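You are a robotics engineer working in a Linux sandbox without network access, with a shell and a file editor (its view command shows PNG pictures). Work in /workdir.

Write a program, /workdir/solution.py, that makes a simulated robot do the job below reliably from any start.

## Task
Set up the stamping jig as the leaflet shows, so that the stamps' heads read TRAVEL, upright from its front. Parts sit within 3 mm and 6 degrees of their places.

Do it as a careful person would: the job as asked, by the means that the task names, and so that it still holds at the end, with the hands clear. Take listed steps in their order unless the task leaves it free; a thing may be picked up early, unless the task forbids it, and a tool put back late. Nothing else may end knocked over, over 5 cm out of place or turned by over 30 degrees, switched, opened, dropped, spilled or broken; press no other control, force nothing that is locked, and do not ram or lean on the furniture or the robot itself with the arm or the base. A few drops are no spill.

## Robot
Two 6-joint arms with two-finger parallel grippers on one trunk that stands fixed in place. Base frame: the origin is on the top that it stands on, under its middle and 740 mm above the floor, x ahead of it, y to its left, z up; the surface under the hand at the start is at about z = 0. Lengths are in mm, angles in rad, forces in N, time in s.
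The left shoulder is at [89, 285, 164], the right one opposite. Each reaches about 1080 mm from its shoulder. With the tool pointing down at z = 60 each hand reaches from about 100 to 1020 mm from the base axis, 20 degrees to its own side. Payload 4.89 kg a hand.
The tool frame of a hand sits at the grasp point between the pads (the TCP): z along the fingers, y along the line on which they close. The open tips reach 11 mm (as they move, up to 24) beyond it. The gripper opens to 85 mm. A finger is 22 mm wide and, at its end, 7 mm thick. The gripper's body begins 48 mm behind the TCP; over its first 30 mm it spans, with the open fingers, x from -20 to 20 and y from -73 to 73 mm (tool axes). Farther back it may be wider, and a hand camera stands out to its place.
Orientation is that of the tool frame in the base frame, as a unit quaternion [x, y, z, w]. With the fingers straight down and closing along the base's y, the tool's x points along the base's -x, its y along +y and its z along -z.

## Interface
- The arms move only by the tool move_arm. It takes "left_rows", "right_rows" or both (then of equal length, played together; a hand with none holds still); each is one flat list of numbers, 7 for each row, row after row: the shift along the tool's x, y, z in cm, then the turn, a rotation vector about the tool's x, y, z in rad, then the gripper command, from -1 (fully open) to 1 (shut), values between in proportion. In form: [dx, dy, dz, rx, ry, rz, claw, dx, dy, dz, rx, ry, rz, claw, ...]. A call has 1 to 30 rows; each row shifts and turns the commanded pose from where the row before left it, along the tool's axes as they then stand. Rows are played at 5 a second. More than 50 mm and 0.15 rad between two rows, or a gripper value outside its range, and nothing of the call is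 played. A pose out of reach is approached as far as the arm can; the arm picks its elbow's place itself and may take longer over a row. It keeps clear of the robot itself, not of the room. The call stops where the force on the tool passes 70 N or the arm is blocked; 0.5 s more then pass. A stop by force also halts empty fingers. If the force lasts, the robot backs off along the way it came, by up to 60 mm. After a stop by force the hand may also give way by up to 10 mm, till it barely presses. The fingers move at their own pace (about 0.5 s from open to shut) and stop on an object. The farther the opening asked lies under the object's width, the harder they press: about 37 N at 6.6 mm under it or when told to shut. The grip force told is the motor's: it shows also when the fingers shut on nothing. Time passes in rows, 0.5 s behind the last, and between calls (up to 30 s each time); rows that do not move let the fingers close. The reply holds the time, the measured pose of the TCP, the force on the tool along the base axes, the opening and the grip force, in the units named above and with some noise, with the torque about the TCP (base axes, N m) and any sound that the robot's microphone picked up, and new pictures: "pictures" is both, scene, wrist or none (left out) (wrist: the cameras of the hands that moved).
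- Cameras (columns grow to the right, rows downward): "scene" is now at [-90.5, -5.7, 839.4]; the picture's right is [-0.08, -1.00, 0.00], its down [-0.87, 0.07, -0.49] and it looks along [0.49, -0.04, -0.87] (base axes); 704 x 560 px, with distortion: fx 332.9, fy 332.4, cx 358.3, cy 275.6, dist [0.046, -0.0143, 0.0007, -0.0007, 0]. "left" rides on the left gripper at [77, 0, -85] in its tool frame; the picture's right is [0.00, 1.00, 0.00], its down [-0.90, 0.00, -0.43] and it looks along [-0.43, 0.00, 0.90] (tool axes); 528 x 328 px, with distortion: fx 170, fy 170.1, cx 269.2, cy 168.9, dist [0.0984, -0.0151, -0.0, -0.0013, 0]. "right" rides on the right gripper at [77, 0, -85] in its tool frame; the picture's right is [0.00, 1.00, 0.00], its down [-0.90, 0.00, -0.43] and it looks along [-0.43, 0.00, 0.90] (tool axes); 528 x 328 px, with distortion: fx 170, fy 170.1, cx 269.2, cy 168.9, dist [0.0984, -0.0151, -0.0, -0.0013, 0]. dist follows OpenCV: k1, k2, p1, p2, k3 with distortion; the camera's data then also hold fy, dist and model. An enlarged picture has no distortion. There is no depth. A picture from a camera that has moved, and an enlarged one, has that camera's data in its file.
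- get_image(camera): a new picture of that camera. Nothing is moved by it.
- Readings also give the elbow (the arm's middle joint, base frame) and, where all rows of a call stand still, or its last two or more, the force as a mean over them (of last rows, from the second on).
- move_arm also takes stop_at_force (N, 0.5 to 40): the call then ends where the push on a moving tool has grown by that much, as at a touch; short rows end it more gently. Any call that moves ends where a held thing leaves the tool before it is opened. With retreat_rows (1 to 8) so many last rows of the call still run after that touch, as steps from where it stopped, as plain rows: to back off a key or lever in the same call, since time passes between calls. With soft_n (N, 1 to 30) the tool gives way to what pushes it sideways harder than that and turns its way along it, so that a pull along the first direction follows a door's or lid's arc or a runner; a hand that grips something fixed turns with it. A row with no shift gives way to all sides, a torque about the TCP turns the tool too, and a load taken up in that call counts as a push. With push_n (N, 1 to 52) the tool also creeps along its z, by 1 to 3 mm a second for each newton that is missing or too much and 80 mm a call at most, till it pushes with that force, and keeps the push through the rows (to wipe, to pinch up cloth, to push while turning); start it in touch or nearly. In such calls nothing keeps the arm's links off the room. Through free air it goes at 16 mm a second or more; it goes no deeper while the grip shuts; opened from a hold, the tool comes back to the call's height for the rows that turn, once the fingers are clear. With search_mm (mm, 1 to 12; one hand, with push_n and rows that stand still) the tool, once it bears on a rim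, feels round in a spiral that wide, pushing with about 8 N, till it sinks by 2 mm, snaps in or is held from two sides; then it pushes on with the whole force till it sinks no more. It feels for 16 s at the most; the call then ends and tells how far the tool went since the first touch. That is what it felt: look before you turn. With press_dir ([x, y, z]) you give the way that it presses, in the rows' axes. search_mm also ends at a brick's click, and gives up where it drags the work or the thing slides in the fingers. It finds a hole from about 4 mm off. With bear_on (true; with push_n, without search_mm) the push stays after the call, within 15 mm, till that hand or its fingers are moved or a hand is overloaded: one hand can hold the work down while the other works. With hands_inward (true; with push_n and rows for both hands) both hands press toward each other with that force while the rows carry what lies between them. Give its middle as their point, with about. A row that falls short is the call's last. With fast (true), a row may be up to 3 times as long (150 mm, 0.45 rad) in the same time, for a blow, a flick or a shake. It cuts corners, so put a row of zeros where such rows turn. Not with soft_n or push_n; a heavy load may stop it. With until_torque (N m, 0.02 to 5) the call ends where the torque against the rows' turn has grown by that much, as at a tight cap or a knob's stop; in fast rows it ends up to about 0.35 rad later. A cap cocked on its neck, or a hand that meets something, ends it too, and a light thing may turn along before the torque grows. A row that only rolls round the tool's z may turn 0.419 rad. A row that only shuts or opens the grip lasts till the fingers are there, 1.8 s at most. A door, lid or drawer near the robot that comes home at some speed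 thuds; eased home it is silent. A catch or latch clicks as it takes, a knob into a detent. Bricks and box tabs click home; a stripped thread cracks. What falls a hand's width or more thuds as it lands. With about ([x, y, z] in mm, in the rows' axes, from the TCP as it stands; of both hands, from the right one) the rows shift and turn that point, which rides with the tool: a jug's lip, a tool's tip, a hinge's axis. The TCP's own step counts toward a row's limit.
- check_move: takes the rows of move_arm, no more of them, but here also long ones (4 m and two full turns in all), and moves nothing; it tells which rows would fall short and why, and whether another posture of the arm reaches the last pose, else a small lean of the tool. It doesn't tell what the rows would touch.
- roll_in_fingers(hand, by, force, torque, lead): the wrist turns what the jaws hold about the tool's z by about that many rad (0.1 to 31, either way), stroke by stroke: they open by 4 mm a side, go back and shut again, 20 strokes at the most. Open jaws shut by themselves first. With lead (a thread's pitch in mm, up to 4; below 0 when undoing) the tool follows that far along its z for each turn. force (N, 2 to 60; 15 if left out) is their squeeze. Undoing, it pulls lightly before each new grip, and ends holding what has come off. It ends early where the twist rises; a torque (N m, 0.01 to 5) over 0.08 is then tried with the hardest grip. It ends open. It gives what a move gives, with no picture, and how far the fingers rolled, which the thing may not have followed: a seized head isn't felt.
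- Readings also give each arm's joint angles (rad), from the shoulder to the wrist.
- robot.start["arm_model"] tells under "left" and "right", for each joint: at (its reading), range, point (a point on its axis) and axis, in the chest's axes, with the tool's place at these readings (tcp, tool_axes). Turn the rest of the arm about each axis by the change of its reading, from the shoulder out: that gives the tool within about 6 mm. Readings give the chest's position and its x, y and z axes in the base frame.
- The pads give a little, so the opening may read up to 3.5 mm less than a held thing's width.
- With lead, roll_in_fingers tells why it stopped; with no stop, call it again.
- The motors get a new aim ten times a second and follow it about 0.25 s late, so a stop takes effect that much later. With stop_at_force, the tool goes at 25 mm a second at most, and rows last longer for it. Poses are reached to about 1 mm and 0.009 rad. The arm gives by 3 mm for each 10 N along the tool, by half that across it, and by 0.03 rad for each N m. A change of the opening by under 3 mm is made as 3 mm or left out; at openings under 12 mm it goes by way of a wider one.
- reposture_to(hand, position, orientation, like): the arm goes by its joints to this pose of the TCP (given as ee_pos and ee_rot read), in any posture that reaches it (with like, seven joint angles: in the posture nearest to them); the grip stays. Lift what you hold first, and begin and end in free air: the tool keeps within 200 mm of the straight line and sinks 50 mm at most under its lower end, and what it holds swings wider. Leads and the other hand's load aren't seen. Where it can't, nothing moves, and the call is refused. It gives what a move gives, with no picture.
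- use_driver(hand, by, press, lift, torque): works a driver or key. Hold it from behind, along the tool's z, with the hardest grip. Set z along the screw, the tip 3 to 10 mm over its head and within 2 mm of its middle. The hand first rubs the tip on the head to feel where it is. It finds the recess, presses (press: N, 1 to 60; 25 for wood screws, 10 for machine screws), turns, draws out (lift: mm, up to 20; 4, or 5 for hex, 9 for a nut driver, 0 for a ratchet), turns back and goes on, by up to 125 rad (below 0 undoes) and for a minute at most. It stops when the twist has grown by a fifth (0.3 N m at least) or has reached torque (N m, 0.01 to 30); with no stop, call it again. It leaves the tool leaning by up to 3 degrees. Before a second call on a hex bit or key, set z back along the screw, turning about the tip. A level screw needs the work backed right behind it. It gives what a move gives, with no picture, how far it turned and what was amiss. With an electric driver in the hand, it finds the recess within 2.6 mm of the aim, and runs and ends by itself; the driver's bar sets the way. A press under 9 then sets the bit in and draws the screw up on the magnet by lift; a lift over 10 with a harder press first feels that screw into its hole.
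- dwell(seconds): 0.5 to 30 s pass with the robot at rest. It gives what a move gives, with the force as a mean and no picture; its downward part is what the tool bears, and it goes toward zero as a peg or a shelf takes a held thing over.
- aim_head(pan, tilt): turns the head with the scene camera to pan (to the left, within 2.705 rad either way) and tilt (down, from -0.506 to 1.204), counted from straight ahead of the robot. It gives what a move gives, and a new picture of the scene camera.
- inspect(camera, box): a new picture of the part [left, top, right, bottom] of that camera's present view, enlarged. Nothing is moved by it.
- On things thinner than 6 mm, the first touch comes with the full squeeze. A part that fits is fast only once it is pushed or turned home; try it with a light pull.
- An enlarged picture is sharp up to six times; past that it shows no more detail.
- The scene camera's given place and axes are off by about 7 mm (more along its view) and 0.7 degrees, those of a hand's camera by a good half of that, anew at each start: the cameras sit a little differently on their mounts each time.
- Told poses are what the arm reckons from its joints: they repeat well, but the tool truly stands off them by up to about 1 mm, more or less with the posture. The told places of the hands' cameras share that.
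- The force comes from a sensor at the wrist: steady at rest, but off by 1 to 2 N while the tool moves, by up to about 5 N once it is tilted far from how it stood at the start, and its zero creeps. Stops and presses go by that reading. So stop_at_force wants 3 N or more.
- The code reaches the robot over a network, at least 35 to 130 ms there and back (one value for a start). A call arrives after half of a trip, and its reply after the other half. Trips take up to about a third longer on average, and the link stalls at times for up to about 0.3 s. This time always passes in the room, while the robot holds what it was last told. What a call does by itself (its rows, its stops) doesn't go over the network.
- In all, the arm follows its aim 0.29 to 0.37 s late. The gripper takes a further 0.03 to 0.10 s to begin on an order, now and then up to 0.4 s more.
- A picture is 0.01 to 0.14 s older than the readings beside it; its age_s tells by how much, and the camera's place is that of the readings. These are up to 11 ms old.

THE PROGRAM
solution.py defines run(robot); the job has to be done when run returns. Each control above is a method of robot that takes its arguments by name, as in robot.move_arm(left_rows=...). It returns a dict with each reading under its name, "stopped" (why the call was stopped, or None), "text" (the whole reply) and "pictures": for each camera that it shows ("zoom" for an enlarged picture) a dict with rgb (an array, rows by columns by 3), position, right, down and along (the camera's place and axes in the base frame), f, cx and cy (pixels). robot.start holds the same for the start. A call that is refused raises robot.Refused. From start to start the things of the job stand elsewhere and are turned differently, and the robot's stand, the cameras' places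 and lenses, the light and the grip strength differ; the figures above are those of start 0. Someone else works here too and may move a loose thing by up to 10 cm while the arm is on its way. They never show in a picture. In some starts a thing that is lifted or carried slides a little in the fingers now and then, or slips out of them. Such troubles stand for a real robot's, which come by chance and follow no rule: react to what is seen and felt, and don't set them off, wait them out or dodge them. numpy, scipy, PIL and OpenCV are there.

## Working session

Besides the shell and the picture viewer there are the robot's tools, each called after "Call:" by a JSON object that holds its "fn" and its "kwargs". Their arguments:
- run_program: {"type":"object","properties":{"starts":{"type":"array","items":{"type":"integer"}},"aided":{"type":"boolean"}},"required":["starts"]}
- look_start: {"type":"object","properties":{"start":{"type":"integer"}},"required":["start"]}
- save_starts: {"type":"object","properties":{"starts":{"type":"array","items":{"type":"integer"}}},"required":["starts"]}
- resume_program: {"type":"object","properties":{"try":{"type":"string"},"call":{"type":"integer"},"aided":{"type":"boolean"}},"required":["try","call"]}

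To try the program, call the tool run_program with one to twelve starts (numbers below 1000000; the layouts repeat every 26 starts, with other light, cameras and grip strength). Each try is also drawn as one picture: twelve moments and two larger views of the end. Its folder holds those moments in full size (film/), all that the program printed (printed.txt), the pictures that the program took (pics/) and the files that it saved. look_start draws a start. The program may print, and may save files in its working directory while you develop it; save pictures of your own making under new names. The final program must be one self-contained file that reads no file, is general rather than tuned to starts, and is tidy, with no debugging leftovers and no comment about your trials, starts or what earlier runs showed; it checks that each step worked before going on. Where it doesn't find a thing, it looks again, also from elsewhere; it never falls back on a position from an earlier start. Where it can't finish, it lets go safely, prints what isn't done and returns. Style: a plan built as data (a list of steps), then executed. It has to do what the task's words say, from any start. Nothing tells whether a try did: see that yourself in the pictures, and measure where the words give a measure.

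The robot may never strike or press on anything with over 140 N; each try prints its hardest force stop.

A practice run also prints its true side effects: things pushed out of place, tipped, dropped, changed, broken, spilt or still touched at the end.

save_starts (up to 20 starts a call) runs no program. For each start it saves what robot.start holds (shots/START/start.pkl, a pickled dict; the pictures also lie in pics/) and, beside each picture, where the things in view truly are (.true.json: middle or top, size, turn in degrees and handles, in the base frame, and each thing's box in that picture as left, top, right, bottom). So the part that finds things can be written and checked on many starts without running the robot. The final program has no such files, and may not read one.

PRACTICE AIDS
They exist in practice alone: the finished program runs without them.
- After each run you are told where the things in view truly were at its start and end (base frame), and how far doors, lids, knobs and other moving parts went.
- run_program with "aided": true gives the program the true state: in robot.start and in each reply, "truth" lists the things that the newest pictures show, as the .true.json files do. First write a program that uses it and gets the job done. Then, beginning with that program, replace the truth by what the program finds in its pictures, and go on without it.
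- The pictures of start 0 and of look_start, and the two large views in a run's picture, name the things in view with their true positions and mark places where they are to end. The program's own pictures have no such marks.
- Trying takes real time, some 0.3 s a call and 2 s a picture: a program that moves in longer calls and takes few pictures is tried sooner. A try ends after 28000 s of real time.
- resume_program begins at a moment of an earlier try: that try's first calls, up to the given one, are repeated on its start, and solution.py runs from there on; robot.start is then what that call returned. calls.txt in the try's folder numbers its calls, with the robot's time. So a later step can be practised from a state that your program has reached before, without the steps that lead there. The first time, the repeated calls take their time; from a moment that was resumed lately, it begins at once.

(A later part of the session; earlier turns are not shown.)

```bash
cd /workdir && cat dev/p6_job.py
```

```text
# ---------------------------------------------------------------- the job

LOOK_HEIGHT = 138.0     # of the TCP; the tips then pass over everything on the mat
CLEAR_HEIGHT = 108.0    # of the lowest point of whatever is carried
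HIGH = 305.0            # over the leaflet and under the shelf
LOOK_OPENING = 56.0
GOOD_FIT = 0.6
ATTEMPTS = 6
SURVEY_STATIONS = [(300, 0), (300, -240), (300, 240), (370, -380), (390, 120), (390, -150), (350, 400), (240, 60)]


def nearest_turn(found, expected):
    """A symmetric thing's pose, half turned if that brings it nearer to the expected one."""
    return found if abs(wrap(heading(found) - heading(expected))) < math.pi / 2 else found @ HALF_TURN


def at_height(tool, z):
    return shifted(tool, z=z - tool[2, 3])


def square_region(centre, radius, z):
    return [(centre[0] + i * radius, centre[1] + j * radius, z) for i in (-1, 0, 1) for j in (-1, 0, 1)]


class Job:
    def __init__(self, robot):
        self.hands = {side: Hand(robot, side) for side in ("right", "left")}
        self.hand = self.hands["right"]
        self.jig = None
        self.fitted = []
        self.last_seen = {}
        self.held = None        # the part in the fingers,
        self.grip = None        # its pose in the tool frame,
        self.source = None      # and the pose that it was taken from

    # ------------------------------------------------------------ getting about

    def prepare(self):
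        """Both hands rise off the leaflet and draw back, and the left one makes room."""
        for hand in self.hands.values():
            up = at_height(hand.tool, max(hand.tool[2, 3], HIGH))
            hand.move(up, downward(min(up[0, 3], 360), up[1, 3], HIGH, 0))
            hand.set_opening(LOOK_OPENING)
        self.swing(self.hands["left"], math.radians(150))

    def swing(self, hand, bearing):
        """Takes a hand round its arm's foot, stretching it once it is past the bench."""
        dx, dy = hand.tool[:2, 3] - hand.foot
        start, goals = math.atan2(dy, dx), []
        for angle in np.linspace(start, bearing, math.ceil(abs(bearing - start) / 0.3) + 2)[1:]:
            radius = np.interp(angle, [0.0, 1.2, 2.6], [330, 400, 560])
            spot = hand.foot + radius * np.array([math.cos(angle), math.sin(angle)])
            goals.append(downward(*spot, HIGH, hand.bearing(spot)))
        hand.move(*goals)

    def safe_height(self):
        if self.held is None:
            return LOOK_HEIGHT
        return max(LOOK_HEIGHT, CLEAR_HEIGHT + box_corners(self.grip, self.held.kind.size)[:, 2].max())

    def route(self, goal, start=None, height=None):
        """Up, across and down to the goal."""
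        start = self.hand.aim if start is None else start
        height = height or self.safe_height()
        return [at_height(start, max(height, start[2, 3])), at_height(goal, max(height, goal[2, 3])), goal]

    def go(self, *choices):
        """Goes to the first of these tool poses that is in reach."""
        for goal in choices:
            if self.hand.can_reach(*self.route(goal)):
                self.hand.move(*self.route(goal), step=25 if self.held else 40)
                self.hand.rest()
                return
        raise Trouble(f"the {self.hand.side} hand cannot reach the place")

    def viewpoints(self, where, aside=38.0):
        """Tool poses that look along a thing from a little to one side, the handiest first."""
        poses = []
        for rank, (along, across, turn) in enumerate([(0, aside, 0), (50, aside, 0), (-50, aside, 0), (0, 0, math.pi / 2)]):
            for flip in (0, math.pi):
                for side in (1, -1):
                    frame = flat(*where[:2, 3], self.safe_height(), heading(where) + flip + turn)
                    tool = frame @ flat(along, side * across, 0) @ DOWN
                    swivel = abs(self.hand.wrist(tool) - self.hand.wrist(self.hand.aim))
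                    poses.append((10 * rank + swivel + (tool[0, 3] - where[0, 3]) / 100, tool))
        return [tool for _, tool in sorted(poses, key=lambda item: item[0])]

    # ------------------------------------------------------------ looking

    def covers(self):
        """What the hand holds, as something that hides other things."""
        if self.held is None:
            return []
        length, width, height = self.held.kind.size
        return [(self.hand.tool @ self.grip, Shape().solid(length + 3, width + 3, -1, height + 1).solids)]

    def close_views(self, where, size, margin=8.0):
        spans = [(-0.5, 0.02), (-0.02, 0.5)] if size[0] > 100 else [(-0.5, 0.5)]
        views = [self.hand.look(box_corners(where, size, margin, span)) for span in spans]
        views = [view for view in views if view]
        if not views:
            raise Trouble("the place is out of the camera's view")
        return views

    def sightings(self, kind, centre, radius):
        view = self.hand.look(square_region(centre, radius, kind.size[2]))
        return sight(view, kind, np.array(centre, float), radius + 60) if view else []

    def candidates(self, kind, guess):
        """Places at which to look closely: where the thing was, then what surveys of the bench turn up."""
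        if guess is not None:
            yield guess
        side = {"jig": 0, RACK.name: 240}.get(kind.name, -240) if guess is None else guess[1, 3]
        stations = sorted(SURVEY_STATIONS[:3], key=lambda station: abs(station[1] - side)) + SURVEY_STATIONS[3:]
        for x, y in stations:
            try:
                self.go(downward(x, y, 280, 0))
            except Trouble:
                continue
            for _, where in self.sightings(kind, (x - 10, y), 230):
                if 90 < where[0, 3] < 500:
                    yield where

    def come_over(self, kind, guess):
        """Moves over a thing, following it if it lies elsewhere. Returns its rough pose, or None."""
        for _ in range(3):
            self.go(*self.viewpoints(guess))
            found = self.sightings(kind, guess[:2, 3], 130)
            if not found:
                return None
            before, guess = guess, nearest_turn(found[0][1], guess)
            change = gap(before, guess)
            if np.linalg.norm(change[:2]) < 25 and abs(change[5]) < 0.3:
                return guess
        return None

    def locate(self, kind, guess=None):
        """Finds a thing and measures it from above. Returns its pose and the views that showed it."""
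        for candidate in self.candidates(kind, guess):
            try:
                rough = self.come_over(kind, candidate)
                if rough is None:
                    continue
                views = self.close_views(rough, kind.size, 14)
            except Trouble:
                self.check_hold()
                continue
            slack = kind.slack if self.hand.calibrated else ANY_WAY
            fit = settle_on(views, replace(kind, slack=slack), rough, self.covers())
            if fit.score > GOOD_FIT and fit.count > 60:
                return fit.pose, views
        raise Trouble(f"the {kind.name} was not found")

    # ------------------------------------------------------------ the jig

    def study_jig(self):
        """Looks at the jig from all round. That tells where the camera sits on its hand, and which side is the front."""
        hand, kind = self.hand, jig_kind(self.fitted)
        for _ in range(ATTEMPTS):
            self.jig = self.locate(kind, self.jig)[0]
            stations, fits = [], []
            for tool in self.stations_round(self.jig):
                self.go(tool)
                stations.append(self.close_views(self.jig, kind.size, 14))
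                fits.append(settle_on(stations[-1], replace(kind, slack=(10, 10, 8, 0.01, 0.01, 0.1)), self.jig))
                if fits[-1].score < GOOD_FIT:
                    break
            if len(fits) < 3 or fits[-1].score < GOOD_FIT:
                continue
            fit = learn_mount(hand, stations, fits, kind)
            singles = [refine(views, kind.shape, fit.pose, LEVEL) for views in stations]
            agree = all(np.linalg.norm(gap(fit.pose, single.pose)[:2]) < 0.8 and single.score > GOOD_FIT for single in singles)
            if not agree:
                hand.mount_error = np.eye(4)
                continue
            hand.calibrated = True
            front = self.front_side(sum(stations, []), fit.pose)
            if front:
                self.jig = fit.pose if front < 0 else fit.pose @ HALF_TURN
                return
        raise Trouble("the jig could not be measured")

    def stations_round(self, jig):
        """Tool poses that look at the jig from its four sides, in the order of the wrist's turn."""
        stations = []
        for quarter in range(4):
            for skew in (0, 0.3, -0.3):
                frame = flat(*jig[:2, 3], LOOK_HEIGHT, heading(jig) + quarter * math.pi / 2 + skew)
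                tool = frame @ (flat(-25, 0, 0) if quarter % 2 else flat(15, 0, 35 * quarter)) @ DOWN
                if self.hand.can_reach(*self.route(tool)):
                    stations.append(tool)
                    break
        return sorted(stations, key=self.hand.wrist, reverse=self.hand.wrist(self.hand.aim) > 0)

    @staticmethod
    def front_side(views, jig):
        """The sign of y on the long side that bears the red label, or 0 if that isn't clear."""
        reds = [max((red for red in (redness(view, jig, side) for view in views) if red is not None), default=0.1)
                for side in (-1, 1)]
        return 0 if max(reds) < 0.35 or abs(reds[0] - reds[1]) < 0.25 else (-1 if reds[0] > reds[1] else 1)

    def measure_jig(self):
        """Measures the jig from where the hand stands. Tells whether it is still where it was."""
        kind = jig_kind(self.fitted)
        views = self.close_views(self.jig, kind.size)
        fit = refine(views, kind.shape, self.jig, LEVEL, self.covers())
        if fit.score < GOOD_FIT or fit.count < 25 or np.linalg.norm(gap(self.jig, fit.pose)[:2]) > 2.5:
            return False
        self.jig = fit.pose
        return True

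    def find_jig_again(self):
        found = nearest_turn(self.locate(jig_kind(self.fitted), self.jig)[0], self.jig)
        if abs(gap(self.jig, found)[5]) > 0.6:
            views = []
            for tool in self.stations_round(found):
                self.go(at_height(tool, max(tool[2, 3], self.safe_height())))
                views += self.close_views(found, JIG_SIZE)
            front = self.front_side(views, found)
            if not front:
                raise Trouble("the jig's front could not be told")
            found = found if front < 0 else found @ HALF_TURN
        self.jig = found

    # ------------------------------------------------------------ picking

    def find_stamp(self, part):
        """The pose of a stamp in the rack, read from above."""
        for candidate in self.candidates(RACK, self.last_seen.get(RACK.name)):
            try:
                for _ in range(2):
                    above = [flat(*candidate[:2, 3], 175, facing) @ flat(60, 0, 0) @ DOWN for facing in (0, -0.8, 0.8, -1.6, 3.1)]
                    self.go(*above)
                    found = self.sightings(RACK, candidate[:2, 3], 130)
                    before, candidate = candidate, found[0][1] if found else candidate
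                    if np.linalg.norm(gap(before, candidate)[:2]) < 25:
                        break
            except Trouble:
                continue
            floor = shifted(candidate, z=SOCKET_FLOOR)
            view = self.hand.look(box_corners(shifted(floor, z=STAMP_SIZE[2]), (150, 100, 0)))
            stamps = read_stamps(view, floor, 90, 70) if view else {}
            if stamps:
                self.last_seen[RACK.name] = candidate
                self.last_seen.update({f"stamp {letter}": where for letter, where in stamps.items()})
                if part.letter in stamps:
                    return stamps[part.letter]
        raise Trouble(f"{part.name} was not found")

    def grasp_pose(self, part, where, place, flip):
        tcp_level = part.tip_level + tip_reach(part.kind.size[1])
        return where @ flat(place, 0, tcp_level, flip) @ DOWN

    def seats(self, part):
        seat = self.jig @ part.seat
        return [seat] if part.letter else [seat, seat @ HALF_TURN]

    def choose_grasp(self, part, where):
        """Where along its length and which way round to grip a part, so that the jig is in reach with it."""
        hand = self.hand
        for place in part.grip_places:
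            options = []
            for flip in (0, math.pi):
                grasp = self.grasp_pose(part, where, place, flip)
                for seat in self.seats(part):
                    goal = self.grasp_pose(part, seat, place, flip)
                    cost = abs(hand.wrist(grasp) - hand.wrist(goal)) + 0.3 * abs(hand.wrist(grasp) - hand.wrist(hand.aim))
                    cost += 0.5 * (grasp[0, 0] + goal[0, 0]) + 3 * (max(abs(hand.wrist(grasp)), abs(hand.wrist(goal))) > 2.7)
                    options.append((cost, flip, grasp, goal))
            for _, flip, grasp, goal in sorted(options, key=lambda option: option[0]):
                height = CLEAR_HEIGHT + part.tip_level + tip_reach(0)
                if hand.can_reach(*self.route(grasp), *self.route(goal, grasp, max(height, LOOK_HEIGHT))):
                    return place, flip
        raise Trouble(f"the {part.name} is out of reach")

    def recheck_stamp(self, part, where):
        view = self.hand.look(box_corners(shifted(where, z=40), (12, 12, 30), 8))
        start = search([view], LABEL, where, {0: 4, 1: 4})
        fit = refine([view], LABEL, start, (3, 3, 0.3, 0.005, 0.005, 0.1), reaches=(1.2, 1, 0.8, 0.6, 0.6))
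        reading = read_letter(view, fit.pose) if fit.score > GOOD_FIT else None
        if reading and reading[0] == part.letter and abs(gap(where, reading[1])[5]) < 0.3:
            return reading[1]
        return None

    def recheck_bar(self, part, where, earlier):
        views = self.close_views(where, part.kind.size)
        fit = refine(earlier + views, part.kind.shape, where, part.kind.slack)
        check = refine(views, part.kind.shape, fit.pose, LEVEL, reaches=(0.6,))
        return fit.pose if check.score > GOOD_FIT else None

    def pick(self, part):
        hand, views = self.hand, []
        _, width, height = part.kind.size
        where = self.last_seen.get(part.name)
        if not part.letter:
            where, views = self.locate(part.kind, where)
            self.last_seen[part.name] = where
        elif where is None:
            where = self.find_stamp(part)
        place, flip = self.choose_grasp(part, where)
        approach = height - part.tip_level + 10
        self.go(self.grasp_pose(part, where, place, flip) @ flat(0, 0, -approach))
        where = self.recheck_stamp(part, where) if part.letter else self.recheck_bar(part, where, views)
        if where is None:
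            if part.letter:
                del self.last_seen[part.name]
            raise Trouble(f"the {part.name} is no longer where it was seen")
        if not part.letter and lean(where) < 0.025:
            where = flat(*where[:3, 3], heading(where))

        grasp = self.grasp_pose(part, where, place, flip)
        hand.set_opening(width + 11)
        hand.line_up(grasp @ flat(0, 0, -approach))
        if hand.sink(approach, 2.0 if part.kind is TAG else 4.0, 6, along=grasp[:3, 2]):
            tips = carry(inverse(where) @ hand.tool, (0, 0, tip_reach(width)))[2]
            if tips > max(part.tip_level + 8, 1.5) or (part.kind is TAG and tips > 1.5):
                raise Trouble(f"the fingers met something on the way to the {part.name}")
        hand.set_opening(0)
        if abs(hand.opening - width + 1) > 3:
            raise Trouble(f"the {part.name} is not between the fingers")
        self.held, self.source = part, where
        self.grip = self.centred(inverse(hand.tool) @ where, flip)
        hand.move(shifted(hand.aim, z=30 if part.letter else 12), step=8)
        self.check_hold()

    @staticmethod
    def centred(grip, flip):
        """The grip once the pads have squared the part up between them."""
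        square = DOWN @ flat(0, 0, 0, flip)
        pitch = difference(square, grip)[4]
        return pose((grip[0, 3], 0, grip[2, 3])) @ square @ pose(turn=(0, pitch, 0))

    def check_hold(self):
        if self.held is not None and self.hand.opening < self.held.kind.size[1] - 5:
            part, self.held = self.held, None
            self.last_seen[part.name] = None if part.letter else flat(*self.hand.tool[:2, 3], 0, heading(self.hand.tool))
            raise Trouble(f"the {part.name} slipped out of the fingers")

    def measure_grip(self):
        """Sees how the part sits in the fingers. Returns by how much its ends have moved since the last look."""
        self.check_hold()
        kind = self.held.kind
        views = self.close_views(self.hand.tool @ self.grip, kind.size, 10)
        tool = views[0].tool
        slack = (3, 0.7, 3, 0.01, 0.05, 0.01)
        fit = refine(views, kind.shape, tool @ self.grip, slack)
        if fit.score < 0.8:
            for pitch in (0, 0.1, -0.1, 0.22, -0.22):
                start = search(views, kind.shape, tool @ pose(turn=(0, pitch, 0)) @ self.grip, {0: 12, 2: 12, 4: 0.07})
                fit = max(fit, refine(views, kind.shape, start, slack), key=lambda item: item.score)
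        if fit.score < 0.5:
            raise Trouble(f"the {self.held.name} could not be made out in the fingers")
        before, self.grip = box_corners(self.grip, kind.size), inverse(tool) @ fit.pose
        return np.linalg.norm(box_corners(self.grip, kind.size) - before, axis=1).max()

    # ------------------------------------------------------------ placing

    def tool_over(self, part, rise):
        """The tool poses that hold the part this far over its seat, the one that turns the wrist least first."""
        tools = [shifted(seat, z=rise) @ inverse(self.grip) for seat in self.seats(part)]
        return sorted(tools, key=lambda tool: abs(self.hand.wrist(tool) - self.hand.wrist(self.hand.aim)))

    def bring_over_seat(self, part):
        """Carries the part to just over its seat, and lines it up by looks at the jig and at the grip."""
        hand, hover = self.hand, part.entry + 4
        beside = 0 if part.letter else 36
        for _ in range(3):
            tools = [tool for tool in self.tool_over(part, 0) if hand.can_reach(*self.route(tool))]
            rise = max(POST_TOP + 12 - part.seat[2, 3], hover + 12) if not part.letter else CLEAR_HEIGHT - part.seat[2, 3]
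            views = [shifted(tool, z=rise) @ flat(0, side * beside, 0) for tool in tools[:1] for side in (1, -1)]
            self.go(*sorted(views, key=lambda tool: tool[0, 3]))
            self.measure_grip()
            if self.measure_jig():
                break
            self.find_jig_again()
        else:
            raise Trouble("the jig does not stay in place")
        hand.move(self.tool_over(part, rise)[0], step=15)
        for _ in range(4):
            hand.line_up(self.tool_over(part, hover)[0], self.grip[:3, 3])
            if self.measure_grip() < (1.5 if part.letter else 0.7):
                return
        raise Trouble(f"the {part.name} keeps sliding in the fingers")

    def height_over_seat(self, part):
        return (self.hand.tool @ self.grip)[2, 3] - part.seat[2, 3]

    def put(self, part):
        hand = self.hand
        self.bring_over_seat(part)
        if not hand.sink(self.height_over_seat(part) - part.entry + 4, 1.0, 7):
            hand.sink(self.height_over_seat(part) - 3, 2.0, 9)
        self.check_hold()
        if self.height_over_seat(part) < part.entry - 2.5:
            hand.sink(self.height_over_seat(part) + 1.5, 1.0, 6)
        if self.height_over_seat(part) > 2.5:
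            raise Trouble(f"the {part.name} stopped {self.height_over_seat(part):.0f} mm over its seat")
        self.let_go()
        self.last_seen[part.name] = self.jig @ part.seat

    def let_go(self):
        hand = self.hand
        hand.set_opening(hand.opening + 10)
        self.held = None
        hand.move(shifted(hand.aim, z=30), step=10)
        hand.move(at_height(hand.aim, max(hand.aim[2, 3], LOOK_HEIGHT)))
        hand.set_opening(LOOK_OPENING)

    def is_seated(self, part):
        """Looks, from over the jig, whether the part sits in its place."""
        seat = self.jig @ part.seat
        if part.letter:
            view = self.hand.look(box_corners(shifted(seat, z=STAMP_SIZE[2]), (12, 12, 0), 10))
            where = read_stamps(view, seat, 12, 12).get(part.letter) if view else None
            return where is not None and np.abs(gap(seat, where)[:2]).max() < 2.5 and abs(gap(seat, where)[5]) < 0.09
        fit = refine(self.close_views(seat, part.kind.size), part.kind.shape, seat, ANY_WAY, [(self.jig, posts().solids)])
        error = np.abs(difference(seat, fit.pose))
        return fit.score > GOOD_FIT and error[:3].max() < 2 and error[4:].max() < 0.02

    def install(self, part):
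        problem = None
        for _ in range(ATTEMPTS):
            try:
                if self.held is None:
                    self.pick(part)
                self.put(part)
                if self.is_seated(part):
                    self.fitted.append(part)
                    return
                raise Trouble(f"the {part.name} does not sit in its place")
            except Trouble as trouble:
                problem = trouble
                print(f"Trying again: {trouble}.")
                self.back_off()
        raise problem

    def back_off(self):
        hand = self.hand
        hand.rest()
        if self.held is not None and hand.opening < self.held.kind.size[1] - 5:
            self.held = None
        if self.held is None:
            hand.set_opening(min(hand.opening + 10, LOOK_OPENING))
        hand.move(at_height(hand.aim, max(hand.aim[2, 3], self.safe_height())), step=12)
        if self.held is None:
            hand.set_opening(LOOK_OPENING)

    def check_word(self):
        """Reads the heads from above, from the jig's front."""
        self.find_jig_again()
        self.go(*(flat(*self.jig[:2, 3], 190, facing) @ flat(60, 0, 0) @ DOWN for facing in (0, 0.8, -0.8)))
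        wrong = [part.name for part in self.fitted if part.letter and not self.is_seated(part)]
        if wrong:
            raise Trouble(f"not in place: {', '.join(wrong)}")

    def withdraw(self):
        self.go(downward(330, -300 if self.hand.side == "right" else 400, HIGH, 0))


def build_plan():
    """The steps as (what it achieves, the method of Job, its arguments), in the leaflet's order."""
    return [("make room for the working hand", Job.prepare, ()),
            ("find the jig and its front", Job.study_jig, ()),
            *((f"put the {part.name} in place", Job.install, (part,)) for part in parts_in_order()),
            (f"check that the heads read {WORD}", Job.check_word, ()),
            ("take the hands clear", Job.withdraw, ())]


def run(robot):
    job, plan = Job(robot), build_plan()
    for index, (_, action, arguments) in enumerate(plan):
        try:
            action(job, *arguments)
        except (Trouble, robot.Refused) as trouble:
            print(f"Stopped: {trouble}.")
            print("Not done: " + "; ".join(name for name, _, _ in plan[index:]) + ".")
            return
    print(f"The jig is set up and reads {WORD}.")
```

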